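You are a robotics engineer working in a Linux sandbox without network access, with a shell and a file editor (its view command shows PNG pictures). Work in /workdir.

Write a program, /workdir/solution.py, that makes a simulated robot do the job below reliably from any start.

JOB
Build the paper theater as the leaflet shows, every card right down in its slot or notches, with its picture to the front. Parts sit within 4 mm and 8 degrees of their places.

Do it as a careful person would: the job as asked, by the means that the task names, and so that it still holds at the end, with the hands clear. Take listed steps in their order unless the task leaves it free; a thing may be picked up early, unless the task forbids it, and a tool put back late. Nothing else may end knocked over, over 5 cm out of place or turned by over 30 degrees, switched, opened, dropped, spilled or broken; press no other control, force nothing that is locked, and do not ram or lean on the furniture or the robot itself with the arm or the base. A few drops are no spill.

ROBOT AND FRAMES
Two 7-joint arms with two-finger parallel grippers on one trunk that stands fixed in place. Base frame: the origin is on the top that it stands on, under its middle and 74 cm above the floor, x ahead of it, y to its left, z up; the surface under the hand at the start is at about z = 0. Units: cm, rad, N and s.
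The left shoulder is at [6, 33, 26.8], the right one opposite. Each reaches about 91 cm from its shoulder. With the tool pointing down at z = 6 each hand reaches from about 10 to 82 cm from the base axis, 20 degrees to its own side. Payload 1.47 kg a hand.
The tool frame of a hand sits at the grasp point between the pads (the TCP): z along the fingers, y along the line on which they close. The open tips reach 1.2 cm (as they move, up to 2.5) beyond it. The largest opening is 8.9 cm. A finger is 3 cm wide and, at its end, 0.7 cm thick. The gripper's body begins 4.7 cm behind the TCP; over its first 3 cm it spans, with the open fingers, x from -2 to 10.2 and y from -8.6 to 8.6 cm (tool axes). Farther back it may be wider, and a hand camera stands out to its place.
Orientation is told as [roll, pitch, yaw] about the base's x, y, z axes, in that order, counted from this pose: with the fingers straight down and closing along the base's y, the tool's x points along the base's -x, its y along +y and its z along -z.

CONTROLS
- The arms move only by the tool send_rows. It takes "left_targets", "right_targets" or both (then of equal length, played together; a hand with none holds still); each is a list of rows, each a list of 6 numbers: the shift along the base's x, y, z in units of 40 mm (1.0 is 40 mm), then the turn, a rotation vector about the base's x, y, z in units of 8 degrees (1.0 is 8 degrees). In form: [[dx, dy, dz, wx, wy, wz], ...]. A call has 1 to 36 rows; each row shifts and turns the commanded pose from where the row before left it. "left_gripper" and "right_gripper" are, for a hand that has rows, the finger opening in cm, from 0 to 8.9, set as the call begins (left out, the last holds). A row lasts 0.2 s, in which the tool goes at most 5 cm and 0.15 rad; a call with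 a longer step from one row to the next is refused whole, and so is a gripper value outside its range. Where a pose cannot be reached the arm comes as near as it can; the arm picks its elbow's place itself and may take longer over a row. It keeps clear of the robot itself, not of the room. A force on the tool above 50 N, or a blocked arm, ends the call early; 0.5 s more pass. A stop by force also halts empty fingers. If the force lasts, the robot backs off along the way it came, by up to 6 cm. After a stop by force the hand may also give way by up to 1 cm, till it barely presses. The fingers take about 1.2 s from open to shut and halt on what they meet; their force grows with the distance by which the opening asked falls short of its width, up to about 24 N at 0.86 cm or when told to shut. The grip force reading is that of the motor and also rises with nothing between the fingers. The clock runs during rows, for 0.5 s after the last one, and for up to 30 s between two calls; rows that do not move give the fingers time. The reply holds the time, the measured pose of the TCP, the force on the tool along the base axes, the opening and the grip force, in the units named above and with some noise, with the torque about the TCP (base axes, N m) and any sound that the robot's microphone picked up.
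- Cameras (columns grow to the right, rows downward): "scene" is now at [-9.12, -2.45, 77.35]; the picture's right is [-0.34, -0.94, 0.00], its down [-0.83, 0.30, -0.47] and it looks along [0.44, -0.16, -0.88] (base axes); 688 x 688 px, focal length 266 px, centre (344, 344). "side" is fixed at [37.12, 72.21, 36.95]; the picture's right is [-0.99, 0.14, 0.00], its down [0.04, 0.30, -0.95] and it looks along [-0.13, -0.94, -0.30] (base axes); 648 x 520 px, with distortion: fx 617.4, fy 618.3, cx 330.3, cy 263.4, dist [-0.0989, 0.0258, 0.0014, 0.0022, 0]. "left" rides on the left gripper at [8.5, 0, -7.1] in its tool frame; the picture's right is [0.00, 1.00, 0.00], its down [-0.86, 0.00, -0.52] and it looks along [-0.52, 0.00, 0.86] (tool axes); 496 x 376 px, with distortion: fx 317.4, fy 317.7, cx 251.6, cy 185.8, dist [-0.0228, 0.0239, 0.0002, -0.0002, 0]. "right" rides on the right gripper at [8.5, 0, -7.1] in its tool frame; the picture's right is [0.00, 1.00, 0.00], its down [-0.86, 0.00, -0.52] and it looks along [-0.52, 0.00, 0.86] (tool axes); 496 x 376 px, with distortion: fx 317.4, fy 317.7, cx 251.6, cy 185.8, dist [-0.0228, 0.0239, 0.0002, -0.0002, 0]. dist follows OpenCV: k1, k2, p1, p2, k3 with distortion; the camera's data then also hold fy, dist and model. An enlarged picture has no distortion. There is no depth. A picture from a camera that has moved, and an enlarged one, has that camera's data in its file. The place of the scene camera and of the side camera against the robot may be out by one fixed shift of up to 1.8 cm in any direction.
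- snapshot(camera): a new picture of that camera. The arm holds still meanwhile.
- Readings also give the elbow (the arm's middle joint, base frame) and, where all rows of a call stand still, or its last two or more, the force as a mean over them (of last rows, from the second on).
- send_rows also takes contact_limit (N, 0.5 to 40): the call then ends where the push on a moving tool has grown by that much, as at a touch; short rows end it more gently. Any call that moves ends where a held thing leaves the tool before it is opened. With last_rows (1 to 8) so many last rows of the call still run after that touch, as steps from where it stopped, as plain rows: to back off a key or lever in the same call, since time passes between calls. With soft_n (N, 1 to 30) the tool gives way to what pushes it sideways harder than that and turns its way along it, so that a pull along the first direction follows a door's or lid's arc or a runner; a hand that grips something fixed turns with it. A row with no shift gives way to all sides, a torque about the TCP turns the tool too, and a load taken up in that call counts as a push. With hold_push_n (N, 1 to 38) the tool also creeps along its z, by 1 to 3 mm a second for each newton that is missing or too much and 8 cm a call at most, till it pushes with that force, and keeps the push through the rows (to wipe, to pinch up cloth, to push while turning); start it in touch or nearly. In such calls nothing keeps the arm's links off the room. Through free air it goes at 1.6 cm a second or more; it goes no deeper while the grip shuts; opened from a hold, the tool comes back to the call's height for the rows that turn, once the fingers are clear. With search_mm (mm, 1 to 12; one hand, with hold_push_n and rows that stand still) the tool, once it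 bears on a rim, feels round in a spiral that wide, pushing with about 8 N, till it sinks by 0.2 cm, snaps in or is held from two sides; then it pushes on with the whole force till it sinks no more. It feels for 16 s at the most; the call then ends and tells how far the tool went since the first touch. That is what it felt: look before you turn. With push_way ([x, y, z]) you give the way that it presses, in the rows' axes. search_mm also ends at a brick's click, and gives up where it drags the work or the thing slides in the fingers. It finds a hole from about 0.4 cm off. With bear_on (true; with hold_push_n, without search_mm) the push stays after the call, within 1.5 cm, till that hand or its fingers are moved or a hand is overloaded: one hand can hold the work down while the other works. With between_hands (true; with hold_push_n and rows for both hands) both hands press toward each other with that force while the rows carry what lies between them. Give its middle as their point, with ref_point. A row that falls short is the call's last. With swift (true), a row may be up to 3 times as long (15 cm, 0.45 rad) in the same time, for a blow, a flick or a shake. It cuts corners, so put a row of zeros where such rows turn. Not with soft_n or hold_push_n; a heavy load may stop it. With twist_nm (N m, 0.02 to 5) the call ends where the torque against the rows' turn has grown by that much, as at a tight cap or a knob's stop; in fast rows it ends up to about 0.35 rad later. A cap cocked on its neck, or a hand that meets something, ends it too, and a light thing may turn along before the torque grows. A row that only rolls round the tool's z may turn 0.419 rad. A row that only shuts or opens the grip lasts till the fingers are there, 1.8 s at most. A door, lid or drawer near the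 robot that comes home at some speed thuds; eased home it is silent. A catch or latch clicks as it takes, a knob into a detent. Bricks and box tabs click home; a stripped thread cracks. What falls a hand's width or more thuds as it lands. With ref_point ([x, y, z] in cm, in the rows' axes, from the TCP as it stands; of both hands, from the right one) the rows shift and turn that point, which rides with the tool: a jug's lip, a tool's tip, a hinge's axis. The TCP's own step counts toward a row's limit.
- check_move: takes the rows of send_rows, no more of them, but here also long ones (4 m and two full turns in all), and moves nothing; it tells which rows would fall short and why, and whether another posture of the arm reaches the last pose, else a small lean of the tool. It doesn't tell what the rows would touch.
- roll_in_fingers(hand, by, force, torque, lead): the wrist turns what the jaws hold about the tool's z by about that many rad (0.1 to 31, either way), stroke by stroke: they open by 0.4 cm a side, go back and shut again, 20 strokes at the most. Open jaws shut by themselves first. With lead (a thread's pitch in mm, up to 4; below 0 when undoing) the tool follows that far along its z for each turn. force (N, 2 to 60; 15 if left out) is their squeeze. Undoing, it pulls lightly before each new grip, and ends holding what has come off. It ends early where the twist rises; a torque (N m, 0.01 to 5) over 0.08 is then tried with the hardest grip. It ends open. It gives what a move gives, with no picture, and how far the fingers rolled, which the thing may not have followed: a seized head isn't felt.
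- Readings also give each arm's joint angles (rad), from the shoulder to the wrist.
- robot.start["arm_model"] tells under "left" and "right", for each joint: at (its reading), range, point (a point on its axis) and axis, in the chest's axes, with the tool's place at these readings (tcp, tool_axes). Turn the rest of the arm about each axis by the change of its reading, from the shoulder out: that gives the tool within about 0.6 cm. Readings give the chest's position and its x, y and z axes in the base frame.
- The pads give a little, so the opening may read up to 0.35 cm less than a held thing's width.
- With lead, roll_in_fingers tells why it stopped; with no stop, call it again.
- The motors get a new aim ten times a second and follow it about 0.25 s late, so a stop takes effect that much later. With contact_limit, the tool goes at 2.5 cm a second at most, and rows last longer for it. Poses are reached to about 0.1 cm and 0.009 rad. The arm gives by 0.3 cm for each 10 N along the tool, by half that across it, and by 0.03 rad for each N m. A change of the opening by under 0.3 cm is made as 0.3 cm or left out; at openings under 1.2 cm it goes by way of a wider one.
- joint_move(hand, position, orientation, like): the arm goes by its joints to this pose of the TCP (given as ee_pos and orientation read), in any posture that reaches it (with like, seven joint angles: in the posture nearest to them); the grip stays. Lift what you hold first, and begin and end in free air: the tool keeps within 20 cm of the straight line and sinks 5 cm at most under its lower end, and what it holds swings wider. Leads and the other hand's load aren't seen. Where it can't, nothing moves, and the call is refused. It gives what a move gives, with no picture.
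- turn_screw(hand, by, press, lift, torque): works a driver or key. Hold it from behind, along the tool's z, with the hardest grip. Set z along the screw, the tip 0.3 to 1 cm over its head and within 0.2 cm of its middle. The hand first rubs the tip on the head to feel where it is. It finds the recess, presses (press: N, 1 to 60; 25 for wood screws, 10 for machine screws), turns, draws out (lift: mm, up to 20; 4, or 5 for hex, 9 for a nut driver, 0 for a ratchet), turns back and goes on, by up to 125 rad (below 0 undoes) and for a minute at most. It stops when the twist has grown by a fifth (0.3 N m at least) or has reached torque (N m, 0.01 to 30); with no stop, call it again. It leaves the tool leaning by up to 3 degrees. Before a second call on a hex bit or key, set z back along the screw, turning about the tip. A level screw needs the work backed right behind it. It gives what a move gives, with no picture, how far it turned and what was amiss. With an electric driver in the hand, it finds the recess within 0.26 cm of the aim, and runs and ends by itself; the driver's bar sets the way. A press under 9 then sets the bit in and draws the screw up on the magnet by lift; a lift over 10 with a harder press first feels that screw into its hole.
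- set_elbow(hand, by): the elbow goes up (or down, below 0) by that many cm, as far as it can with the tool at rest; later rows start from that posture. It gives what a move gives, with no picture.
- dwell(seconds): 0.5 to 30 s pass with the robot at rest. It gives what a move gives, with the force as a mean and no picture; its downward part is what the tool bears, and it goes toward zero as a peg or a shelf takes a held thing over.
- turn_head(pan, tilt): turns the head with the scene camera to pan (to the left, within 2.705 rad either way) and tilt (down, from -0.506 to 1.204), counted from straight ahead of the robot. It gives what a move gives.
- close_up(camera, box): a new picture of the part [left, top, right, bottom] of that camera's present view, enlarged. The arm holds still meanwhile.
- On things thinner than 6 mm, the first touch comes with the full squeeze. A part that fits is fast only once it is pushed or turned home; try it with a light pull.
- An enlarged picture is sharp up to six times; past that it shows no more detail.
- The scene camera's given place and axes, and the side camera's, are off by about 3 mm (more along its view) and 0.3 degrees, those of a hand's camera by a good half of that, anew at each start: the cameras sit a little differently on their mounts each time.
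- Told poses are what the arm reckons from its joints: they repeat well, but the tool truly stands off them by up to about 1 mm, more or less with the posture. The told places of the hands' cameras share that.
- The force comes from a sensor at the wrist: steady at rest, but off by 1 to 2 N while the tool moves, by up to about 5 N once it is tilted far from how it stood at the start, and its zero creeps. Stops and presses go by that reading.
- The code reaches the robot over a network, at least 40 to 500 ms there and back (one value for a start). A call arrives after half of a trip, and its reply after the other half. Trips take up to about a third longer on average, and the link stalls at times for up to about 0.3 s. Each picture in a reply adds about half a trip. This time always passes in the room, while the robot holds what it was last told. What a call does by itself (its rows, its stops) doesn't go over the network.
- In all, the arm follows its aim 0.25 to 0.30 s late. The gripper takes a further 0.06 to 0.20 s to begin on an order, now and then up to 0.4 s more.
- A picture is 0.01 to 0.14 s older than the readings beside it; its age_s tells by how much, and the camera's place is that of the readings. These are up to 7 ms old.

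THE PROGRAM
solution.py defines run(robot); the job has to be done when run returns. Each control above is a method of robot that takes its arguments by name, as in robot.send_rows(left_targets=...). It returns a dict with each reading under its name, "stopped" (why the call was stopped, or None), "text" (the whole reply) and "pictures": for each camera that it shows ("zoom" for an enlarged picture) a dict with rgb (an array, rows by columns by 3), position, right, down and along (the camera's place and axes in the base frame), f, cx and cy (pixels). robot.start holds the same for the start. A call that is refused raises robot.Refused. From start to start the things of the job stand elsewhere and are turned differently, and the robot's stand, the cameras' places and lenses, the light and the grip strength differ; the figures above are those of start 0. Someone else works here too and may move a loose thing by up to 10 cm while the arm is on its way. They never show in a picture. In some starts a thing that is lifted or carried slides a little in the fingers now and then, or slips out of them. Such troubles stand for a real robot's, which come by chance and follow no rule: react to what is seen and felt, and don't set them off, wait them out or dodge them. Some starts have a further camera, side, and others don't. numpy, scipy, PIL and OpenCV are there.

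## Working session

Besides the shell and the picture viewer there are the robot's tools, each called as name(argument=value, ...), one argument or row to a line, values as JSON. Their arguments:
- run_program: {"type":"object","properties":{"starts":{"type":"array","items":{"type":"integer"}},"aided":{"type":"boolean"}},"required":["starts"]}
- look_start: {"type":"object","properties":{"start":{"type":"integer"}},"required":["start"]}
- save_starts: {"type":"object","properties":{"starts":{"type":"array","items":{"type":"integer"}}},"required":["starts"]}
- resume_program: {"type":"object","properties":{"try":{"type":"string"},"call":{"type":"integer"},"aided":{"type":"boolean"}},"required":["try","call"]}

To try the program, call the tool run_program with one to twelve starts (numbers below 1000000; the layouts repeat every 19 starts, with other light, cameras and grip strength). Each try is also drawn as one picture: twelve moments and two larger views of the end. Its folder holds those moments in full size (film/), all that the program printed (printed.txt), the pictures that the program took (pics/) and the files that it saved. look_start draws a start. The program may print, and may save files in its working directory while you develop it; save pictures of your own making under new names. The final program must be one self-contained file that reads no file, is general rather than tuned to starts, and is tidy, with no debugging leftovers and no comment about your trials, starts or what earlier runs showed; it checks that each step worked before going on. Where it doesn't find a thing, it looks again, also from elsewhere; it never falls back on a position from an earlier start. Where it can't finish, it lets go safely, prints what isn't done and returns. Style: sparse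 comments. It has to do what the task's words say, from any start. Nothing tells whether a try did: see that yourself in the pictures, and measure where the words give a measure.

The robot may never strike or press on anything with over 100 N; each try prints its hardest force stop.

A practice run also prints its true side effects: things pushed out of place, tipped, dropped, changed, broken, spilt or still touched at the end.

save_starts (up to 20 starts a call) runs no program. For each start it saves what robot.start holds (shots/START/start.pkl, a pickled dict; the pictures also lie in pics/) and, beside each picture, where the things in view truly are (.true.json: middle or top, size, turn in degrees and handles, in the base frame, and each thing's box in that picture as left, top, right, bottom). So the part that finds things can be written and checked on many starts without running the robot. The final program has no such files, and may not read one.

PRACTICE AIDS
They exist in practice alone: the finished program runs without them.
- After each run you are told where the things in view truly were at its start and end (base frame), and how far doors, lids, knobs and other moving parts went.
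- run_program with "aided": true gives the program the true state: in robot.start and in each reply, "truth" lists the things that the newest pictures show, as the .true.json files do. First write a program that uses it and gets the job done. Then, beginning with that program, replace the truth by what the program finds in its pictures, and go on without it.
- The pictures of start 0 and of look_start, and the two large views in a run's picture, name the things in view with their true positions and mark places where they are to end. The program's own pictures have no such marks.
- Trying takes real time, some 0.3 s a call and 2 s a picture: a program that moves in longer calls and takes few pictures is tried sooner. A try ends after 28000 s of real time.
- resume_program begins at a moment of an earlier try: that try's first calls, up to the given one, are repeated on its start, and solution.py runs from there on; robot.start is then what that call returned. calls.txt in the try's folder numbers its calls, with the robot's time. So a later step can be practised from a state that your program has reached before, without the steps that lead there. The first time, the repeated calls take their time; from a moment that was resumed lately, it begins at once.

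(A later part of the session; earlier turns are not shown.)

```bash
cd /workdir; python3 -c "
import json,glob,pickle
for s in range(19):
    d=pickle.load(open(f'shots/{s}/start.pkl','rb'))
    print('== start',s, list(d['pictures']), d['left_ee_pos'], d['right_ee_pos'], d['head pan, tilt'], d['chest position'], d['pictures']['scene']['position'], d['pictures']['scene']['f'], d['pictures']['left']['f'],d['pictures']['left']['rgb'].shape)
    th={}
    for f in glob.glob(f'shots/{s}/pics/*.true.json'):
        for t in json.load(open(f))['things']:
            th[(t['name'],tuple(t['centre']))]=t
    for k in sorted(th):
        t=th[k]
        print('   ',t['name'],t['centre'],t['size'],t['yaw'],t['tilt'],t['foot_top_z'], {a:b for a,b in t.items() if a not in ('name','centre','size','yaw','tilt','foot_top_z','box')} or '')
"
```

```text
== start 0 ['scene', 'right', 'left', 'side'] [42.4, 18.52, 28.8] [41.34, -20.83, 26.36] [-0.342, 1.08] [0.0, 0.01, 26.8] [-9.12 -2.45 77.35] 265.9 317.4 (376, 496, 3)
    card holder [39.2, 15.9, 0.9] [21.0, 17.6, 1.8] -110.0 0 [0.0, 1.8] 
    cloud hanger [39.2, 15.9, 3.3] [19.0, 0.3, 5.7] -110.0 0 [0.5, 6.2] 
    cottage card [34.4, 13.4, 4.4] [6.2, 0.3, 7.7] -110.0 0 [0.5, 8.2] 
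    fence card [17.4, -42.1, 2.4] [16.0, 0.3, 3.7] -77.0 0 [0.5, 4.2] 
    hedgehog card [23.5, -36.3, 3.2] [7.0, 0.3, 5.5] -77.0 0 [0.5, 6.0] 
    hill card [42.5, 14.6, 4.3] [17.6, 0.3, 7.5] -110.0 0 [0.5, 8.0] 
    leaflet [63.5, -13.0, 13.3] [42.0, 19.3, 26.5] -89.0 0 [0.0, 26.5] 
    mini mister [38.3, 33.5, 4.1] [2.2, 2.2, 8.2] -90.0 0 [0.0, 8.2] 
    moon hanger [28.0, -39.7, 4.0] [19.0, 0.3, 7.0] -77.0 0 [0.4, 7.5] 
    night sky card [31.7, -38.8, 7.5] [19.0, 0.3, 14.0] -77.0 2 [0.5, 14.5] 
    notched rail [20.9, -41.3, 2.2] [15.0, 0.3, 3.4] -77.0 0 [0.5, 3.9] 
    notched rail [32.4, 18.4, 2.2] [15.0, 0.3, 3.4] -110.0 0 [0.5, 3.9] 
    pine tree card [25.6, -45.6, 5.2] [5.4, 0.3, 9.3] -77.0 0 [0.5, 9.8] 
    stage arch [46.2, 13.3, 7.5] [19.0, 0.3, 14.0] -110.0 2 [0.5, 14.5] 
    theater base [36.8, -12.0, 1.1] [21.0, 15.2, 2.2] -136.0 0 [0.0, 2.2] 
    toadstool card [37.5, 21.8, 3.6] [4.2, 0.3, 6.3] -110.0 0 [0.5, 6.8] 
== start 1 ['scene', 'right', 'left', 'side'] [42.1, 44.41, 27.71] [38.96, -3.99, 30.87] [0.028, 1.096] [-0.01, 0.01, 26.8] [-8.85  0.2  77.23] 321.7 317.4 (376, 496, 3)
    black dauber [45.3, 48.5, 3.9] [3.4, 3.4, 7.8] -105.0 0 [0.0, 7.8] 
    cloud hanger [27.4, 26.7, 3.3] [19.0, 0.3, 5.7] -77.0 0 [0.5, 6.2] 
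    cottage card [24.8, 22.0, 4.4] [6.2, 0.3, 7.7] -77.0 0 [0.5, 8.2] 
    fence card [20.6, -22.0, 2.4] [16.0, 0.3, 3.7] -91.0 0 [0.5, 4.2] 
    hedgehog card [27.9, -17.8, 3.2] [7.0, 0.3, 5.5] -91.0 0 [0.5, 6.0] 
    hill card [30.9, 27.5, 4.3] [17.6, 0.3, 7.5] -77.0 0 [0.5, 8.0] 
    mini mister [38.3, 48.5, 4.1] [2.2, 2.2, 8.2] -90.0 0 [0.0, 8.2] 
    moon hanger [31.4, -22.1, 4.0] [19.0, 0.3, 7.0] -91.0 0 [0.4, 7.5] 
    night sky card [35.3, -22.2, 7.5] [19.0, 0.3, 14.0] -91.0 2 [0.5, 14.5] 
    notched rail [20.4, 25.0, 2.2] [15.0, 0.3, 3.4] -77.0 0 [0.5, 3.9] 
    notched rail [24.2, -22.0, 2.2] [15.0, 0.3, 3.4] -91.0 0 [0.5, 3.9] 
    pine tree card [27.8, -27.3, 5.2] [5.4, 0.3, 9.3] -91.0 0 [0.5, 9.8] 
    pink dauber [45.3, 55.5, 3.9] [3.4, 3.4, 7.8] -65.0 0 [0.0, 7.8] 
    stage arch [34.7, 28.3, 7.5] [19.0, 0.3, 14.0] -77.0 2 [0.5, 14.5] 
    theater base [29.4, 1.8, 1.1] [21.0, 15.2, 2.2] -14.0 0 [0.0, 2.2] 
    toadstool card [22.8, 30.7, 3.6] [4.2, 0.3, 6.3] -77.0 0 [0.5, 6.8] 
== start 2 ['scene', 'right', 'left', 'side'] [39.59, 30.45, 32.87] [46.15, -3.4, 34.1] [-0.066, 1.061] [0.01, -0.01, 26.81] [-8.57 -0.49 77.49] 298.0 317.4 (376, 496, 3)
    black dauber [45.3, 43.5, 3.9] [3.4, 3.4, 7.8] -105.0 0 [0.0, 7.8] 
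    cloud hanger [35.1, 25.6, 3.3] [19.0, 0.3, 5.7] -91.0 0 [0.5, 6.2] 
    cottage card [31.4, 21.7, 4.4] [6.2, 0.3, 7.7] -91.0 0 [0.5, 8.2] 
    fence card [29.0, -28.3, 2.4] [16.0, 0.3, 3.7] -102.0 0 [0.5, 4.2] 
    hedgehog card [36.9, -25.5, 3.2] [7.0, 0.3, 5.5] -102.0 0 [0.5, 6.0] 
    hill card [38.7, 25.5, 4.3] [17.6, 0.3, 7.5] -91.0 0 [0.5, 8.0] 
    leaflet [62.0, -8.5, 13.3] [42.0, 19.3, 26.5] -92.0 0 [0.0, 26.5] 
    mini mister [38.3, 43.5, 4.1] [2.2, 2.2, 8.2] -90.0 0 [0.0, 8.2] 
    moon hanger [39.6, -30.5, 4.0] [19.0, 0.3, 7.0] -102.0 0 [0.4, 7.5] 
    night sky card [43.3, -31.2, 7.5] [19.0, 0.3, 14.0] -102.0 2 [0.5, 14.5] 
    notched rail [27.9, 25.7, 2.2] [15.0, 0.3, 3.4] -91.0 0 [0.5, 3.9] 
    notched rail [32.5, -29.0, 2.2] [15.0, 0.3, 3.4] -102.0 0 [0.5, 3.9] 
    pine tree card [35.0, -34.8, 5.2] [5.4, 0.3, 9.3] -102.0 0 [0.5, 9.8] 
    stage arch [42.5, 25.4, 7.5] [19.0, 0.3, 14.0] -91.0 2 [0.5, 14.5] 
    theater base [26.0, -2.0, 1.1] [21.0, 15.2, 2.2] -4.0 0 [0.0, 2.2] 
    toadstool card [31.6, 30.7, 3.6] [4.2, 0.3, 6.3] -91.0 0 [0.5, 6.8] 
== start 3 ['scene', 'right', 'left', 'side'] [40.72, 48.76, 27.04] [45.98, 5.28, 26.62] [0.073, 1.058] [-0.02, -0.01, 26.8] [-8.54  0.55 77.52] 266.9 317.4 (376, 496, 3)
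    black dauber [45.3, 48.5, 3.9] [3.4, 3.4, 7.8] -105.0 0 [0.0, 7.8] 
    cloud hanger [25.8, 31.2, 3.3] [19.0, 0.3, 5.7] -108.0 0 [0.5, 6.2] 
    cottage card [21.2, 28.5, 4.4] [6.2, 0.3, 7.7] -108.0 0 [0.5, 8.2] 
    fence card [25.4, -23.4, 2.4] [16.0, 0.3, 3.7] -96.0 0 [0.5, 4.2] 
    hedgehog card [33.1, -19.9, 3.2] [7.0, 0.3, 5.5] -96.0 0 [0.5, 6.0] 
    hill card [29.3, 30.1, 4.3] [17.6, 0.3, 7.5] -108.0 0 [0.5, 8.0] 
    leaflet [53.7, 12.1, 13.3] [42.0, 19.3, 26.5] -93.0 0 [0.0, 26.5] 
    mini mister [38.3, 48.5, 4.1] [2.2, 2.2, 8.2] -90.0 0 [0.0, 8.2] 
    moon hanger [36.1, -24.6, 4.0] [19.0, 0.3, 7.0] -96.0 0 [0.4, 7.5] 
    night sky card [40.0, -25.0, 7.5] [19.0, 0.3, 14.0] -96.0 2 [0.5, 14.5] 
    notched rail [19.0, 33.4, 2.2] [15.0, 0.3, 3.4] -108.0 0 [0.5, 3.9] 
    notched rail [29.0, -23.8, 2.2] [15.0, 0.3, 3.4] -96.0 0 [0.5, 3.9] 
    pine tree card [32.0, -29.3, 5.2] [5.4, 0.3, 9.3] -96.0 0 [0.5, 9.8] 
    stage arch [32.9, 28.9, 7.5] [19.0, 0.3, 14.0] -108.0 2 [0.5, 14.5] 
    theater base [30.8, 5.9, 1.1] [21.0, 15.2, 2.2] 95.0 0 [0.0, 2.2] 
    toadstool card [23.9, 37.1, 3.6] [4.2, 0.3, 6.3] -108.0 0 [0.5, 6.8] 
== start 4 ['scene', 'right', 'left', 'side'] [43.44, 47.13, 24.86] [46.12, 3.3, 33.28] [0.065, 1.127] [-0.02, 0.03, 26.8] [-9.12  0.45 77.02] 281.4 317.4 (376, 496, 3)
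    black dauber [35.3, 48.5, 3.9] [3.4, 3.4, 7.8] -105.0 0 [0.0, 7.8] 
    cloud hanger [27.6, 27.5, 3.3] [19.0, 0.3, 5.7] -104.0 0 [0.5, 6.2] 
    cottage card [23.1, 24.6, 4.4] [6.2, 0.3, 7.7] -104.0 0 [0.5, 8.2] 
    fence card [19.1, -27.3, 2.4] [16.0, 0.3, 3.7] -79.0 0 [0.5, 4.2] 
    hedgehog card [25.3, -21.7, 3.2] [7.0, 0.3, 5.5] -79.0 0 [0.5, 6.0] 
    hill card [31.1, 26.6, 4.3] [17.6, 0.3, 7.5] -104.0 0 [0.5, 8.0] 
    mini mister [28.3, 48.5, 4.1] [2.2, 2.2, 8.2] -90.0 0 [0.0, 8.2] 
    moon hanger [29.7, -25.3, 4.0] [19.0, 0.3, 7.0] -79.0 0 [0.4, 7.5] 
    night sky card [33.4, -24.6, 7.5] [19.0, 0.3, 14.0] -79.0 2 [0.5, 14.5] 
    notched rail [20.6, 29.3, 2.2] [15.0, 0.3, 3.4] -104.0 0 [0.5, 3.9] 
    notched rail [22.6, -26.6, 2.2] [15.0, 0.3, 3.4] -79.0 0 [0.5, 3.9] 
    pine tree card [27.1, -31.1, 5.2] [5.4, 0.3, 9.3] -79.0 0 [0.5, 9.8] 
    pink dauber [35.3, 55.5, 3.9] [3.4, 3.4, 7.8] -65.0 0 [0.0, 7.8] 
    stage arch [34.8, 25.7, 7.5] [19.0, 0.3, 14.0] -104.0 2 [0.5, 14.5] 
    theater base [14.4, 0.3, 1.1] [21.0, 15.2, 2.2] 89.0 0 [0.0, 2.2] 
    toadstool card [25.4, 33.3, 3.6] [4.2, 0.3, 6.3] -104.0 0 [0.5, 6.8] 
== start 5 ['scene', 'right', 'left', 'side'] [46.85, 43.7, 24.45] [38.38, -7.68, 28.89] [-0.045, 1.054] [0.01, -0.02, 26.8] [-8.5  -0.35 77.55] 346.1 317.4 (376, 496, 3)
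    black dauber [45.3, 43.5, 3.9] [3.4, 3.4, 7.8] -105.0 0 [0.0, 7.8] 
    cloud hanger [32.4, 27.5, 3.3] [19.0, 0.3, 5.7] -88.0 0 [0.5, 6.2] 
    cottage card [29.0, 23.4, 4.4] [6.2, 0.3, 7.7] -88.0 0 [0.5, 8.2] 
    fence card [21.3, -27.3, 2.4] [16.0, 0.3, 3.7] -103.0 0 [0.5, 4.2] 
    hedgehog card [29.3, -24.7, 3.2] [7.0, 0.3, 5.5] -103.0 0 [0.5, 6.0] 
    hill card [36.0, 27.6, 4.3] [17.6, 0.3, 7.5] -88.0 0 [0.5, 8.0] 
    mini mister [38.3, 43.5, 4.1] [2.2, 2.2, 8.2] -90.0 0 [0.0, 8.2] 
    moon hanger [31.8, -29.7, 4.0] [19.0, 0.3, 7.0] -103.0 0 [0.4, 7.5] 
    night sky card [35.6, -30.6, 7.5] [19.0, 0.3, 14.0] -103.0 2 [0.5, 14.5] 
    notched rail [24.8, -28.1, 2.2] [15.0, 0.3, 3.4] -103.0 0 [0.5, 3.9] 
    notched rail [25.3, 27.2, 2.2] [15.0, 0.3, 3.4] -88.0 0 [0.5, 3.9] 
    pine tree card [27.2, -34.0, 5.2] [5.4, 0.3, 9.3] -103.0 0 [0.5, 9.8] 
    pink dauber [45.3, 50.5, 3.9] [3.4, 3.4, 7.8] -65.0 0 [0.0, 7.8] 
    stage arch [39.9, 27.7, 7.5] [19.0, 0.3, 14.0] -88.0 2 [0.5, 14.5] 
    theater base [37.6, -0.9, 1.1] [21.0, 15.2, 2.2] 150.0 0 [0.0, 2.2] 
    toadstool card [28.7, 32.3, 3.6] [4.2, 0.3, 6.3] -88.0 0 [0.5, 6.8] 
== start 6 ['scene', 'right', 'left', 'side'] [37.82, 10.13, 32.06] [42.08, -19.31, 24.59] [-0.117, 1.07] [-0.01, 0.02, 26.8] [-8.68 -0.87 77.43] 272.5 317.4 (376, 496, 3)
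    card holder [29.9, -32.5, 0.9] [21.0, 17.6, 1.8] -90.0 0 [0.0, 1.8] 
    card holder [34.8, 13.6, 0.9] [21.0, 17.6, 1.8] -93.0 0 [0.0, 1.8] 
    cloud hanger [34.8, 13.6, 3.3] [19.0, 0.3, 5.7] -93.0 0 [0.5, 6.2] 
    cottage card [31.0, 9.8, 4.4] [6.2, 0.3, 7.7] -93.0 0 [0.5, 8.2] 
    fence card [22.7, -32.5, 2.4] [16.0, 0.3, 3.7] -90.0 0 [0.5, 4.2] 
    hedgehog card [29.8, -28.2, 3.2] [7.0, 0.3, 5.5] -90.0 0 [0.5, 6.0] 
    hill card [38.4, 13.4, 4.3] [17.6, 0.3, 7.5] -93.0 0 [0.5, 8.0] 
    leaflet [61.9, 2.4, 13.3] [42.0, 19.3, 26.5] -81.0 0 [0.0, 26.5] 
    moon hanger [33.5, -32.5, 4.0] [19.0, 0.3, 7.0] -90.0 0 [0.4, 7.5] 
    night sky card [37.3, -32.5, 7.5] [19.0, 0.3, 14.0] -90.0 2 [0.5, 14.5] 
    notched rail [26.3, -32.5, 2.2] [15.0, 0.3, 3.4] -90.0 0 [0.5, 3.9] 
    notched rail [27.6, 14.0, 2.2] [15.0, 0.3, 3.4] -93.0 0 [0.5, 3.9] 
    pine tree card [29.9, -37.7, 5.2] [5.4, 0.3, 9.3] -90.0 0 [0.5, 9.8] 
    stage arch [42.3, 13.2, 7.5] [19.0, 0.3, 14.0] -93.0 2 [0.5, 14.5] 
    theater base [27.4, -11.0, 1.1] [21.0, 15.2, 2.2] -1.0 0 [0.0, 2.2] 
    toadstool card [31.5, 18.8, 3.6] [4.2, 0.3, 6.3] -93.0 0 [0.5, 6.8] 
== start 7 ['scene', 'right', 'left', 'side'] [40.89, 37.67, 33.3] [39.0, -3.7, 33.04] [0.005, 1.059] [-0.0, 0.01, 26.81] [-8.530e+00  4.000e-02  7.751e+01] 333.2 317.4 (376, 496, 3)
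    black dauber [45.3, 48.5, 3.9] [3.4, 3.4, 7.8] -105.0 0 [0.0, 7.8] 
    cloud hanger [38.1, 30.9, 3.3] [19.0, 0.3, 5.7] -90.0 0 [0.5, 6.2] 
    cottage card [34.5, 26.9, 4.4] [6.2, 0.3, 7.7] -90.0 0 [0.5, 8.2] 
    fence card [18.1, -26.7, 2.4] [16.0, 0.3, 3.7] -68.0 0 [0.5, 4.2] 
    hedgehog card [23.2, -20.0, 3.2] [7.0, 0.3, 5.5] -68.0 0 [0.5, 6.0] 
    hill card [41.7, 30.9, 4.3] [17.6, 0.3, 7.5] -90.0 0 [0.5, 8.0] 
    leaflet [60.1, -5.6, 13.3] [42.0, 19.3, 26.5] -92.0 0 [0.0, 26.5] 
    mini mister [38.3, 48.5, 4.1] [2.2, 2.2, 8.2] -90.0 0 [0.0, 8.2] 
    moon hanger [28.1, -22.6, 4.0] [19.0, 0.3, 7.0] -68.0 0 [0.4, 7.5] 
    night sky card [31.7, -21.2, 7.5] [19.0, 0.3, 14.0] -68.0 2 [0.5, 14.5] 
    notched rail [21.5, -25.3, 2.2] [15.0, 0.3, 3.4] -68.0 0 [0.5, 3.9] 
    notched rail [30.9, 30.9, 2.2] [15.0, 0.3, 3.4] -90.0 0 [0.5, 3.9] 
    pine tree card [26.7, -28.8, 5.2] [5.4, 0.3, 9.3] -68.0 0 [0.5, 9.8] 
    stage arch [45.6, 30.9, 7.5] [19.0, 0.3, 14.0] -90.0 2 [0.5, 14.5] 
    theater base [37.5, 4.9, 1.1] [21.0, 15.2, 2.2] 109.0 0 [0.0, 2.2] 
    toadstool card [34.5, 35.9, 3.6] [4.2, 0.3, 6.3] -90.0 0 [0.5, 6.8] 
== start 8 ['scene', 'right', 'left', 'side'] [38.68, 25.43, 33.79] [45.11, -10.44, 25.36] [-0.117, 0.993] [-0.0, 0.0, 26.8] [-8.07 -0.93 78.02] 351.4 317.4 (376, 496, 3)
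    black dauber [45.3, 38.5, 3.9] [3.4, 3.4, 7.8] -105.0 0 [0.0, 7.8] 
    cloud hanger [23.4, 21.4, 3.3] [19.0, 0.3, 5.7] -106.0 0 [0.5, 6.2] 
    cottage card [18.8, 18.5, 4.4] [6.2, 0.3, 7.7] -106.0 0 [0.5, 8.2] 
    fence card [31.9, -38.2, 2.4] [16.0, 0.3, 3.7] -66.0 0 [0.5, 4.2] 
    hedgehog card [36.7, -31.3, 3.2] [7.0, 0.3, 5.5] -66.0 0 [0.5, 6.0] 
    hill card [26.8, 20.4, 4.3] [17.6, 0.3, 7.5] -106.0 0 [0.5, 8.0] 
    leaflet [62.5, 5.8, 13.3] [42.0, 19.3, 26.5] -96.0 0 [0.0, 26.5] 
    mini mister [38.3, 38.5, 4.1] [2.2, 2.2, 8.2] -90.0 0 [0.0, 8.2] 
    moon hanger [41.7, -33.8, 4.0] [19.0, 0.3, 7.0] -66.0 0 [0.4, 7.5] 
    night sky card [45.3, -32.2, 7.5] [19.0, 0.3, 14.0] -66.0 2 [0.5, 14.5] 
    notched rail [16.4, 23.3, 2.2] [15.0, 0.3, 3.4] -106.0 0 [0.5, 3.9] 
    notched rail [35.2, -36.7, 2.2] [15.0, 0.3, 3.4] -66.0 0 [0.5, 3.9] 
    pine tree card [40.5, -40.0, 5.2] [5.4, 0.3, 9.3] -66.0 0 [0.5, 9.8] 
    stage arch [30.5, 19.3, 7.5] [19.0, 0.3, 14.0] -106.0 2 [0.5, 14.5] 
    theater base [23.9, -5.4, 1.1] [21.0, 15.2, 2.2] 24.0 0 [0.0, 2.2] 
    toadstool card [21.3, 27.2, 3.6] [4.2, 0.3, 6.3] -106.0 0 [0.5, 6.8] 
== start 9 ['scene', 'right', 'left', 'side'] [43.44, 41.72, 35.19] [46.3, -0.59, 33.4] [0.005, 1.049] [0.01, -0.0, 26.82] [-8.450e+00  4.000e-02  7.758e+01] 356.6 317.4 (376, 496, 3)
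    black dauber [45.3, 48.5, 3.9] [3.4, 3.4, 7.8] -105.0 0 [0.0, 7.8] 
    cloud hanger [29.7, 32.0, 3.3] [19.0, 0.3, 5.7] -94.0 0 [0.5, 6.2] 
    cottage card [25.8, 28.2, 4.4] [6.2, 0.3, 7.7] -94.0 0 [0.5, 8.2] 
    fence card [24.7, -22.2, 2.4] [16.0, 0.3, 3.7] -122.0 0 [0.5, 4.2] 
    hedgehog card [33.1, -22.3, 3.2] [7.0, 0.3, 5.5] -122.0 0 [0.5, 6.0] 
    hill card [33.3, 31.7, 4.3] [17.6, 0.3, 7.5] -94.0 0 [0.5, 8.0] 
    leaflet [62.2, 3.8, 13.3] [42.0, 19.3, 26.5] -91.0 0 [0.0, 26.5] 
    mini mister [38.3, 48.5, 4.1] [2.2, 2.2, 8.2] -90.0 0 [0.0, 8.2] 
    moon hanger [33.9, -27.9, 4.0] [19.0, 0.3, 7.0] -122.0 0 [0.4, 7.5] 
    night sky card [37.1, -29.9, 7.5] [19.0, 0.3, 14.0] -122.0 2 [0.5, 14.5] 
    notched rail [22.5, 32.5, 2.2] [15.0, 0.3, 3.4] -94.0 0 [0.5, 3.9] 
    notched rail [27.7, -24.1, 2.2] [15.0, 0.3, 3.4] -122.0 0 [0.5, 3.9] 
    pine tree card [28.1, -30.4, 5.2] [5.4, 0.3, 9.3] -122.0 0 [0.5, 9.8] 
    stage arch [37.1, 31.4, 7.5] [19.0, 0.3, 14.0] -94.0 2 [0.5, 14.5] 
    theater base [37.6, 1.7, 1.1] [21.0, 15.2, 2.2] 149.0 0 [0.0, 2.2] 
    toadstool card [26.4, 37.2, 3.6] [4.2, 0.3, 6.3] -94.0 0 [0.5, 6.8] 
== start 10 ['scene', 'right', 'left', 'side'] [34.92, 30.35, 33.51] [38.91, -4.5, 31.59] [0.061, 1.026] [0.02, 0.01, 26.79] [-8.28  0.47 77.75] 342.1 317.4 (376, 496, 3)
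    card holder [31.5, 29.5, 0.9] [21.0, 17.6, 1.8] -71.0 0 [0.0, 1.8] 
    cloud hanger [31.5, 29.5, 3.3] [19.0, 0.3, 5.7] -71.0 0 [0.5, 6.2] 
    cottage card [29.4, 24.5, 4.4] [6.2, 0.3, 7.7] -71.0 0 [0.5, 8.2] 
    fence card [31.0, -24.7, 2.4] [16.0, 0.3, 3.7] -91.0 0 [0.5, 4.2] 
    hedgehog card [38.2, -20.5, 3.2] [7.0, 0.3, 5.5] -91.0 0 [0.5, 6.0] 
    hill card [34.9, 30.7, 4.3] [17.6, 0.3, 7.5] -71.0 0 [0.5, 8.0] 
    mini mister [38.3, 48.5, 4.1] [2.2, 2.2, 8.2] -90.0 0 [0.0, 8.2] 
    moon hanger [41.7, -25.0, 4.0] [19.0, 0.3, 7.0] -91.0 0 [0.4, 7.5] 
    night sky card [45.6, -25.0, 7.5] [19.0, 0.3, 14.0] -91.0 2 [0.5, 14.5] 
    notched rail [24.7, 27.1, 2.2] [15.0, 0.3, 3.4] -71.0 0 [0.5, 3.9] 
    notched rail [34.6, -24.8, 2.2] [15.0, 0.3, 3.4] -91.0 0 [0.5, 3.9] 
    pine tree card [38.0, -30.1, 5.2] [5.4, 0.3, 9.3] -91.0 0 [0.5, 9.8] 
    stage arch [38.6, 31.9, 7.5] [19.0, 0.3, 14.0] -71.0 2 [0.5, 14.5] 
    stamp scrubber [31.3, 48.5, 3.1] [3.3, 3.3, 6.2] -60.0 0 [0.0, 6.2] 
    theater base [38.5, -0.2, 1.1] [21.0, 15.2, 2.2] -10.0 0 [0.0, 2.2] 
    toadstool card [26.5, 33.1, 3.6] [4.2, 0.3, 6.3] -71.0 0 [0.5, 6.8] 
== start 11 ['scene', 'right', 'left', 'side'] [34.34, 18.85, 35.17] [44.41, -13.03, 25.49] [-0.037, 0.988] [-0.02, -0.01, 26.8] [-7.98 -0.29 78.06] 265.1 317.4 (376, 496, 3)
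    card holder [39.6, -30.3, 0.9] [21.0, 17.6, 1.8] -98.0 0 [0.0, 1.8] 
    card holder [41.1, 24.1, 0.9] [21.0, 17.6, 1.8] -74.0 0 [0.0, 1.8] 
    cloud hanger [41.1, 24.1, 3.3] [19.0, 0.3, 5.7] -74.0 0 [0.5, 6.2] 
    cottage card [38.7, 19.3, 4.4] [6.2, 0.3, 7.7] -74.0 0 [0.5, 8.2] 
    fence card [32.4, -29.3, 2.4] [16.0, 0.3, 3.7] -98.0 0 [0.5, 4.2] 
    hedgehog card [40.2, -26.0, 3.2] [7.0, 0.3, 5.5] -98.0 0 [0.5, 6.0] 
    hill card [44.5, 25.1, 4.3] [17.6, 0.3, 7.5] -74.0 0 [0.5, 8.0] 
    leaflet [64.6, -1.6, 13.3] [42.0, 19.3, 26.5] -89.0 0 [0.0, 26.5] 
    moon hanger [43.1, -30.8, 4.0] [19.0, 0.3, 7.0] -98.0 0 [0.4, 7.5] 
    night sky card [47.0, -31.3, 7.5] [19.0, 0.3, 14.0] -98.0 2 [0.5, 14.5] 
    notched rail [34.1, 22.1, 2.2] [15.0, 0.3, 3.4] -74.0 0 [0.5, 3.9] 
    notched rail [36.0, -29.8, 2.2] [15.0, 0.3, 3.4] -98.0 0 [0.5, 3.9] 
    pine tree card [38.9, -35.4, 5.2] [5.4, 0.3, 9.3] -98.0 0 [0.5, 9.8] 
    stage arch [48.2, 26.2, 7.5] [19.0, 0.3, 14.0] -74.0 2 [0.5, 14.5] 
    theater base [36.0, -1.4, 1.1] [21.0, 15.2, 2.2] -96.0 0 [0.0, 2.2] 
    toadstool card [36.2, 27.9, 3.6] [4.2, 0.3, 6.3] -74.0 0 [0.5, 6.8] 
== start 12 ['scene', 'right', 'left', 'side'] [39.27, 33.77, 28.89] [46.12, -4.25, 25.63] [-0.037, 1.075] [-0.0, 0.02, 26.8] [-8.68 -0.28 77.38] 349.7 317.4 (376, 496, 3)
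    black dauber [40.3, 43.5, 3.9] [3.4, 3.4, 7.8] -105.0 0 [0.0, 7.8] 
    cloud hanger [29.6, 26.4, 3.3] [19.0, 0.3, 5.7] -93.0 0 [0.5, 6.2] 
    cottage card [25.8, 22.6, 4.4] [6.2, 0.3, 7.7] -93.0 0 [0.5, 8.2] 
    fence card [24.3, -31.0, 2.4] [16.0, 0.3, 3.7] -91.0 0 [0.5, 4.2] 
    hedgehog card [31.6, -26.8, 3.2] [7.0, 0.3, 5.5] -91.0 0 [0.5, 6.0] 
    hill card [33.2, 26.2, 4.3] [17.6, 0.3, 7.5] -93.0 0 [0.5, 8.0] 
    leaflet [57.7, -0.3, 13.3] [42.0, 19.3, 26.5] -83.0 0 [0.0, 26.5] 
    mini mister [33.3, 43.5, 4.1] [2.2, 2.2, 8.2] -90.0 0 [0.0, 8.2] 
    moon hanger [35.1, -31.2, 4.0] [19.0, 0.3, 7.0] -91.0 0 [0.4, 7.5] 
    night sky card [39.0, -31.3, 7.5] [19.0, 0.3, 14.0] -91.0 2 [0.5, 14.5] 
    notched rail [22.4, 26.8, 2.2] [15.0, 0.3, 3.4] -93.0 0 [0.5, 3.9] 
    notched rail [27.9, -31.0, 2.2] [15.0, 0.3, 3.4] -91.0 0 [0.5, 3.9] 
    pine tree card [31.4, -36.3, 5.2] [5.4, 0.3, 9.3] -91.0 0 [0.5, 9.8] 
    stage arch [37.0, 26.0, 7.5] [19.0, 0.3, 14.0] -93.0 2 [0.5, 14.5] 
    theater base [30.8, 1.1, 1.1] [21.0, 15.2, 2.2] -162.0 0 [0.0, 2.2] 
    toadstool card [26.3, 31.6, 3.6] [4.2, 0.3, 6.3] -93.0 0 [0.5, 6.8] 
== start 13 ['scene', 'right', 'left', 'side'] [36.79, 46.11, 30.83] [46.09, 4.03, 24.89] [0.223, 1.07] [-0.0, 0.01, 26.8] [-8.81  1.63 77.43] 286.6 317.4 (376, 496, 3)
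    card holder [38.0, 40.9, 0.9] [21.0, 17.6, 1.8] -105.0 0 [0.0, 1.8] 
    cloud hanger [38.0, 40.9, 3.3] [19.0, 0.3, 5.7] -105.0 0 [0.5, 6.2] 
    cottage card [33.6, 38.0, 4.4] [6.2, 0.3, 7.7] -105.0 0 [0.5, 8.2] 
    fence card [14.1, -13.3, 2.4] [16.0, 0.3, 3.7] -95.0 0 [0.5, 4.2] 
    hedgehog card [21.7, -9.6, 3.2] [7.0, 0.3, 5.5] -95.0 0 [0.5, 6.0] 
    hill card [41.5, 40.0, 4.3] [17.6, 0.3, 7.5] -105.0 0 [0.5, 8.0] 
    leaflet [63.3, 2.5, 13.3] [42.0, 19.3, 26.5] -90.0 0 [0.0, 26.5] 
    mini mister [38.3, 58.5, 4.1] [2.2, 2.2, 8.2] -90.0 0 [0.0, 8.2] 
    moon hanger [24.9, -14.2, 4.0] [19.0, 0.3, 7.0] -95.0 0 [0.4, 7.5] 
    night sky card [28.7, -14.5, 7.5] [19.0, 0.3, 14.0] -95.0 2 [0.5, 14.5] 
    notched rail [17.7, -13.6, 2.2] [15.0, 0.3, 3.4] -95.0 0 [0.5, 3.9] 
    notched rail [31.1, 42.8, 2.2] [15.0, 0.3, 3.4] -105.0 0 [0.5, 3.9] 
    pine tree card [20.9, -19.1, 5.2] [5.4, 0.3, 9.3] -95.0 0 [0.5, 9.8] 
    stage arch [45.3, 39.1, 7.5] [19.0, 0.3, 14.0] -105.0 2 [0.5, 14.5] 
    theater base [21.0, 13.2, 1.1] [21.0, 15.2, 2.2] -39.0 0 [0.0, 2.2] 
    toadstool card [35.8, 46.7, 3.6] [4.2, 0.3, 6.3] -105.0 0 [0.5, 6.8] 
== start 14 ['scene', 'right', 'left', 'side'] [37.8, 36.33, 29.45] [51.94, -5.08, 27.43] [0.014, 1.054] [0.0, -0.01, 26.8] [-8.5   0.1  77.54] 310.8 317.4 (376, 496, 3)
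    black dauber [45.3, 48.5, 3.9] [3.4, 3.4, 7.8] -105.0 0 [0.0, 7.8] 
    cloud hanger [34.4, 27.8, 3.3] [19.0, 0.3, 5.7] -85.0 0 [0.5, 6.2] 
    cottage card [31.2, 23.5, 4.4] [6.2, 0.3, 7.7] -85.0 0 [0.5, 8.2] 
    fence card [26.3, -24.7, 2.4] [16.0, 0.3, 3.7] -104.0 0 [0.5, 4.2] 
    hedgehog card [34.3, -22.2, 3.2] [7.0, 0.3, 5.5] -104.0 0 [0.5, 6.0] 
    hill card [38.0, 28.2, 4.3] [17.6, 0.3, 7.5] -85.0 0 [0.5, 8.0] 
    leaflet [59.4, 5.9, 13.3] [42.0, 19.3, 26.5] -90.0 0 [0.0, 26.5] 
    mini mister [38.3, 48.5, 4.1] [2.2, 2.2, 8.2] -90.0 0 [0.0, 8.2] 
    moon hanger [36.8, -27.3, 4.0] [19.0, 0.3, 7.0] -104.0 0 [0.4, 7.5] 
    night sky card [40.5, -28.2, 7.5] [19.0, 0.3, 14.0] -104.0 2 [0.5, 14.5] 
    notched rail [27.2, 27.1, 2.2] [15.0, 0.3, 3.4] -85.0 0 [0.5, 3.9] 
    notched rail [29.8, -25.6, 2.2] [15.0, 0.3, 3.4] -104.0 0 [0.5, 3.9] 
    pine tree card [32.1, -31.5, 5.2] [5.4, 0.3, 9.3] -104.0 0 [0.5, 9.8] 
    stage arch [41.8, 28.5, 7.5] [19.0, 0.3, 14.0] -85.0 2 [0.5, 14.5] 
    theater base [32.3, 0.4, 1.1] [21.0, 15.2, 2.2] 166.0 0 [0.0, 2.2] 
    toadstool card [30.3, 32.5, 3.6] [4.2, 0.3, 6.3] -85.0 0 [0.5, 6.8] 
== start 15 ['scene', 'right', 'left', 'side'] [46.24, -2.02, 29.37] [6.86, -73.01, 33.9] [-0.483, 1.072] [0.0, -0.0, 26.79] [-9.48 -3.43 77.41] 344.5 317.4 (376, 496, 3)
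    black dauber [45.3, 18.5, 3.9] [3.4, 3.4, 7.8] -105.0 0 [0.0, 7.8] 
    card holder [25.3, 1.7, 0.9] [21.0, 17.6, 1.8] -100.0 0 [0.0, 1.8] 
    cloud hanger [25.3, 1.7, 3.3] [19.0, 0.3, 5.7] -100.0 0 [0.5, 6.2] 
    cottage card [21.1, -1.6, 4.4] [6.2, 0.3, 7.7] -100.0 0 [0.5, 8.2] 
    fence card [14.5, -50.6, 2.4] [16.0, 0.3, 3.7] -97.0 0 [0.5, 4.2] 
    hedgehog card [22.2, -47.2, 3.2] [7.0, 0.3, 5.5] -97.0 0 [0.5, 6.0] 
    hill card [28.9, 1.1, 4.3] [17.6, 0.3, 7.5] -100.0 0 [0.5, 8.0] 
    mini mister [38.3, 18.5, 4.1] [2.2, 2.2, 8.2] -90.0 0 [0.0, 8.2] 
    moon hanger [25.2, -51.9, 4.0] [19.0, 0.3, 7.0] -97.0 0 [0.4, 7.5] 
    night sky card [29.1, -52.4, 7.5] [19.0, 0.3, 14.0] -97.0 2 [0.5, 14.5] 
    notched rail [18.1, -51.0, 2.2] [15.0, 0.3, 3.4] -97.0 0 [0.5, 3.9] 
    notched rail [18.2, 2.9, 2.2] [15.0, 0.3, 3.4] -100.0 0 [0.5, 3.9] 
    pine tree card [21.0, -56.6, 5.2] [5.4, 0.3, 9.3] -97.0 0 [0.5, 9.8] 
    stage arch [32.7, 0.4, 7.5] [19.0, 0.3, 14.0] -100.0 2 [0.5, 14.5] 
    theater base [37.1, -25.2, 1.1] [21.0, 15.2, 2.2] 172.0 0 [0.0, 2.2] 
    toadstool card [22.6, 7.2, 3.6] [4.2, 0.3, 6.3] -100.0 0 [0.5, 6.8] 
== start 16 ['scene', 'right', 'left', 'side'] [40.0, 23.35, 26.46] [45.12, -10.4, 27.54] [-0.045, 1.068] [-0.02, -0.01, 26.81] [-8.61 -0.34 77.44] 339.6 317.4 (376, 496, 3)
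    card holder [27.1, 22.9, 0.9] [21.0, 17.6, 1.8] -103.0 0 [0.0, 1.8] 
    cloud hanger [27.1, 22.9, 3.3] [19.0, 0.3, 5.7] -103.0 0 [0.5, 6.2] 
    cottage card [22.7, 19.8, 4.4] [6.2, 0.3, 7.7] -103.0 0 [0.5, 8.2] 
    fence card [28.9, -32.7, 2.4] [16.0, 0.3, 3.7] -81.0 0 [0.5, 4.2] 
    hedgehog card [35.3, -27.3, 3.2] [7.0, 0.3, 5.5] -81.0 0 [0.5, 6.0] 
    hill card [30.6, 22.1, 4.3] [17.6, 0.3, 7.5] -103.0 0 [0.5, 8.0] 
    leaflet [61.4, -9.3, 13.3] [42.0, 19.3, 26.5] -89.0 0 [0.0, 26.5] 
    mini mister [38.3, 43.5, 4.1] [2.2, 2.2, 8.2] -90.0 0 [0.0, 8.2] 
    moon hanger [39.6, -31.0, 4.0] [19.0, 0.3, 7.0] -81.0 0 [0.4, 7.5] 
    night sky card [43.4, -30.4, 7.5] [19.0, 0.3, 14.0] -81.0 2 [0.5, 14.5] 
    notched rail [20.1, 24.5, 2.2] [15.0, 0.3, 3.4] -103.0 0 [0.5, 3.9] 
    notched rail [32.5, -32.1, 2.2] [15.0, 0.3, 3.4] -81.0 0 [0.5, 3.9] 
    pine tree card [36.8, -36.7, 5.2] [5.4, 0.3, 9.3] -81.0 0 [0.5, 9.8] 
    stage arch [34.4, 21.3, 7.5] [19.0, 0.3, 14.0] -103.0 2 [0.5, 14.5] 
    theater base [27.5, -7.1, 1.1] [21.0, 15.2, 2.2] -176.0 0 [0.0, 2.2] 
    toadstool card [24.7, 28.6, 3.6] [4.2, 0.3, 6.3] -103.0 0 [0.5, 6.8] 
== start 17 ['scene', 'right', 'left', 'side'] [39.39, 47.64, 32.89] [46.23, -1.98, 34.0] [0.087, 1.033] [0.01, -0.0, 26.8] [-8.35  0.67 77.7 ] 329.1 317.4 (376, 496, 3)
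    black dauber [45.3, 48.5, 3.9] [3.4, 3.4, 7.8] -105.0 0 [0.0, 7.8] 
    cloud hanger [33.4, 31.3, 3.3] [19.0, 0.3, 5.7] -117.0 0 [0.5, 6.2] 
    cottage card [28.3, 29.3, 4.4] [6.2, 0.3, 7.7] -117.0 0 [0.5, 8.2] 
    fence card [30.1, -23.9, 2.4] [16.0, 0.3, 3.7] -94.0 0 [0.5, 4.2] 
    hedgehog card [37.6, -20.0, 3.2] [7.0, 0.3, 5.5] -94.0 0 [0.5, 6.0] 
    hill card [36.6, 29.6, 4.3] [17.6, 0.3, 7.5] -117.0 0 [0.5, 8.0] 
    mini mister [38.3, 48.5, 4.1] [2.2, 2.2, 8.2] -90.0 0 [0.0, 8.2] 
    moon hanger [40.9, -24.6, 4.0] [19.0, 0.3, 7.0] -94.0 0 [0.4, 7.5] 
    night sky card [44.7, -24.8, 7.5] [19.0, 0.3, 14.0] -94.0 2 [0.5, 14.5] 
    notched rail [27.0, 34.5, 2.2] [15.0, 0.3, 3.4] -117.0 0 [0.5, 3.9] 
    notched rail [33.7, -24.1, 2.2] [15.0, 0.3, 3.4] -94.0 0 [0.5, 3.9] 
    pine tree card [36.9, -29.5, 5.2] [5.4, 0.3, 9.3] -94.0 0 [0.5, 9.8] 
    spritz bottle [38.3, 55.5, 4.0] [3.4, 3.4, 7.9] -90.0 0 [0.0, 7.9] 
    stage arch [40.0, 27.9, 7.5] [19.0, 0.3, 14.0] -117.0 2 [0.5, 14.5] 
    theater base [28.9, 1.9, 1.1] [21.0, 15.2, 2.2] -82.0 0 [0.0, 2.2] 
    toadstool card [32.4, 37.4, 3.6] [4.2, 0.3, 6.3] -117.0 0 [0.5, 6.8] 
== start 18 ['scene', 'right', 'left', 'side'] [41.69, 20.1, 30.85] [40.9, -21.67, 32.15] [-0.145, 1.084] [0.0, 0.02, 26.8] [-8.81 -1.05 77.32] 320.4 317.4 (376, 496, 3)
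    black dauber [45.3, 38.5, 3.9] [3.4, 3.4, 7.8] -105.0 0 [0.0, 7.8] 
    card holder [27.2, 17.6, 0.9] [21.0, 17.6, 1.8] -62.0 0 [0.0, 1.8] 
    cloud hanger [27.2, 17.6, 3.3] [19.0, 0.3, 5.7] -62.0 0 [0.5, 6.2] 
    cottage card [25.9, 12.4, 4.4] [6.2, 0.3, 7.7] -62.0 0 [0.5, 8.2] 
    fence card [21.1, -35.8, 2.4] [16.0, 0.3, 3.7] -81.0 0 [0.5, 4.2] 
    hedgehog card [27.5, -30.4, 3.2] [7.0, 0.3, 5.5] -81.0 0 [0.5, 6.0] 
    hill card [30.3, 19.3, 4.3] [17.6, 0.3, 7.5] -62.0 0 [0.5, 8.0] 
    mini mister [38.3, 38.5, 4.1] [2.2, 2.2, 8.2] -90.0 0 [0.0, 8.2] 
    moon hanger [31.7, -34.1, 4.0] [19.0, 0.3, 7.0] -81.0 0 [0.4, 7.5] 
    night sky card [35.5, -33.4, 7.5] [19.0, 0.3, 14.0] -81.0 2 [0.5, 14.5] 
    notched rail [20.9, 14.2, 2.2] [15.0, 0.3, 3.4] -62.0 0 [0.5, 3.9] 
    notched rail [24.6, -35.2, 2.2] [15.0, 0.3, 3.4] -81.0 0 [0.5, 3.9] 
    pine tree card [29.0, -39.8, 5.2] [5.4, 0.3, 9.3] -81.0 0 [0.5, 9.8] 
    stage arch [33.7, 21.2, 7.5] [19.0, 0.3, 14.0] -62.0 2 [0.5, 14.5] 
    theater base [34.9, -7.3, 1.1] [21.0, 15.2, 2.2] -4.0 0 [0.0, 2.2] 
    toadstool card [21.6, 20.3, 3.6] [4.2, 0.3, 6.3] -62.0 0 [0.5, 6.8] 
```

```bash
cd /workdir; python3 -c "
import cv2,numpy as np,pickle
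ims=[]
for s in range(19):
    d=pickle.load(open(f'shots/{s}/start.pkl','rb'))
    im=d['pictures']['scene']['rgb'][:,:,::-1].copy()
    h,w=im.shape[:2]
    im=cv2.resize(im[int(h*.18):int(h*.68),int(w*.15):int(w*.85)],(480,344))
    cv2.putText(im,str(s),(5,25),0,1,(0,0,255),2)
    ims.append(im)
ims.append(ims[0]*0)
g=np.vstack([np.hstack(ims[i*4:i*4+4]) for i in range(5)])
cv2.imwrite('pics/all_scene.png',g)
"
```

```text
(no output)
```

View /workdir/pics/all_scene.png

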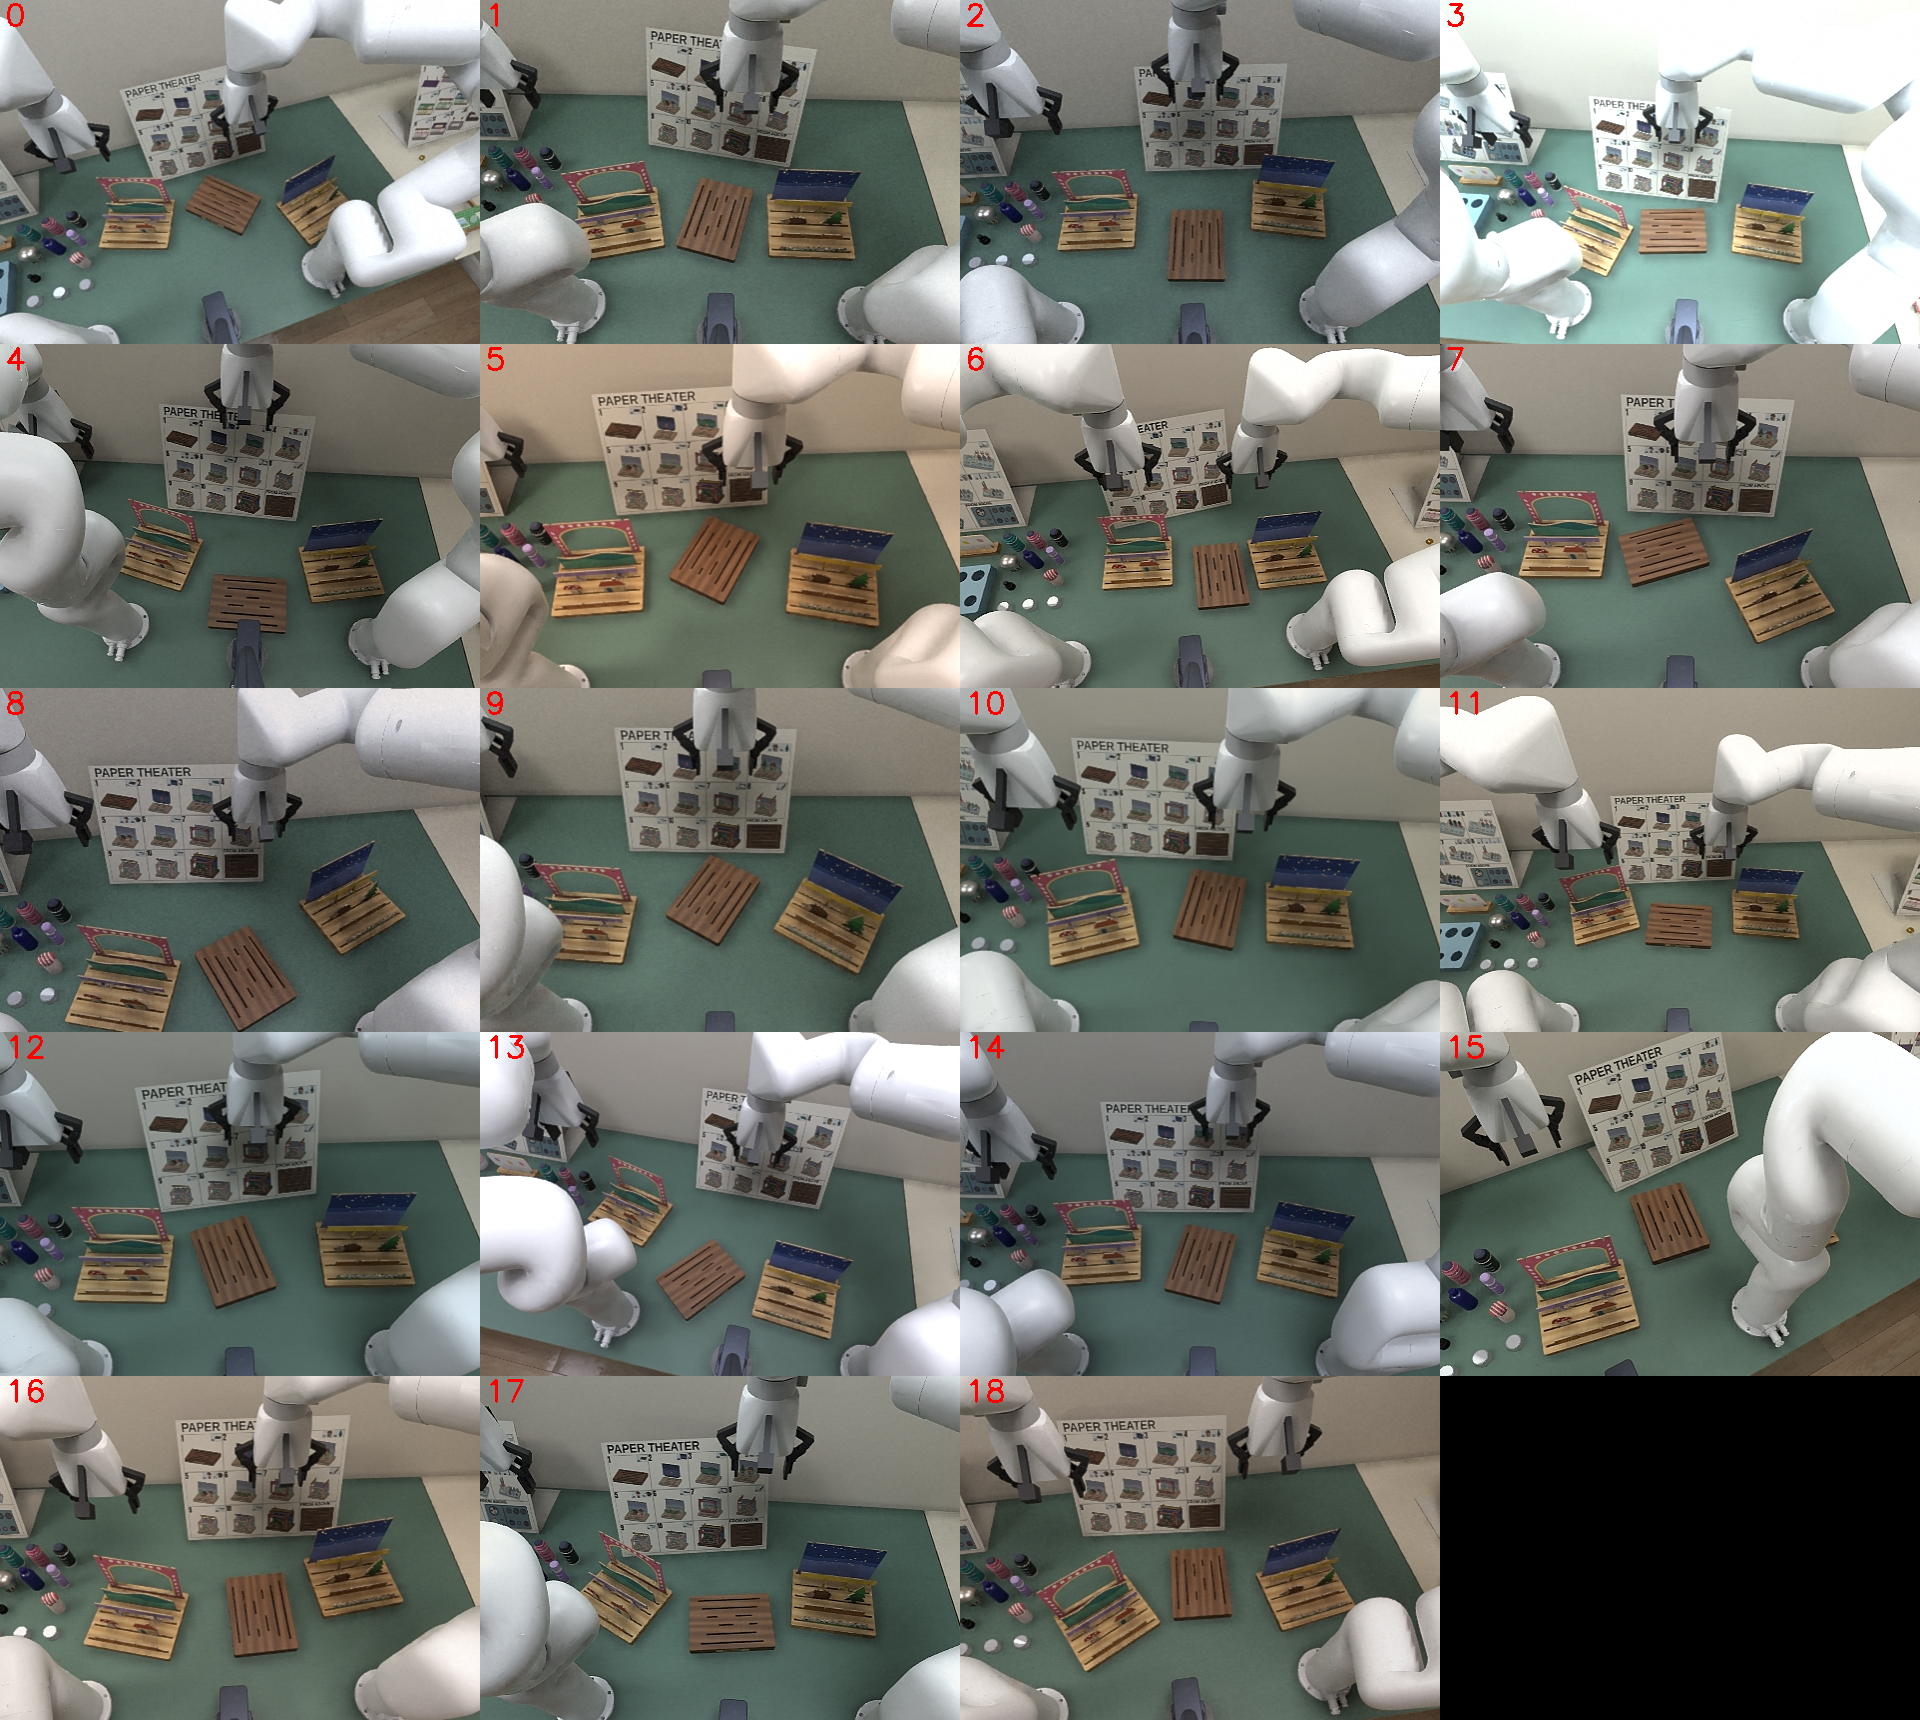

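```bash
cd /workdir; cat > solution.py <<'EOF'
import numpy as np, cv2, pickle
def run(robot):
    print([a for a in dir(robot) if not a.startswith('_')])
    print(robot.start.get('truth'))
    r=robot.send_rows(left_targets=[[0,0.5,0.3,0,0,0]]*8, right_targets=[[0,-0.8,0.3,0,0,0]]*8)
    print(r['text'], list(r['pictures']), [k for k in r])
    r=robot.turn_head(pan=0.08,tilt=0.85)
    print(r['text'], list(r['pictures']))
    r=robot.snapshot(camera='scene')
    p=r['pictures']['scene']
    def proj(X):
        d=np.array(X)-p['position']
        return p['cx']+p['f']*d@p['right']/(d@p['along']), p['cy']+p['f']*d@p['down']/(d@p['along'])
    u,v=proj([62.5,5.8,13.3])
    r=robot.close_up(camera='scene',box=[int(u-100),int(v-80),int(u+100),int(v+80)])
    print(r['text'],{k:(v if k!='rgb' else v.shape) for k,v in r['pictures']['zoom'].items()})
    for du in (-45,45):
        for dv in (-35,30):
            r=robot.close_up(camera='scene',box=[int(u+du-55),int(v+dv-45),int(u+du+55),int(v+dv+45)])
    print(r['text'],{k:(v if k!='rgb' else v.shape) for k,v in r['pictures']['zoom'].items()})
EOF
```

```text
(no output)
```

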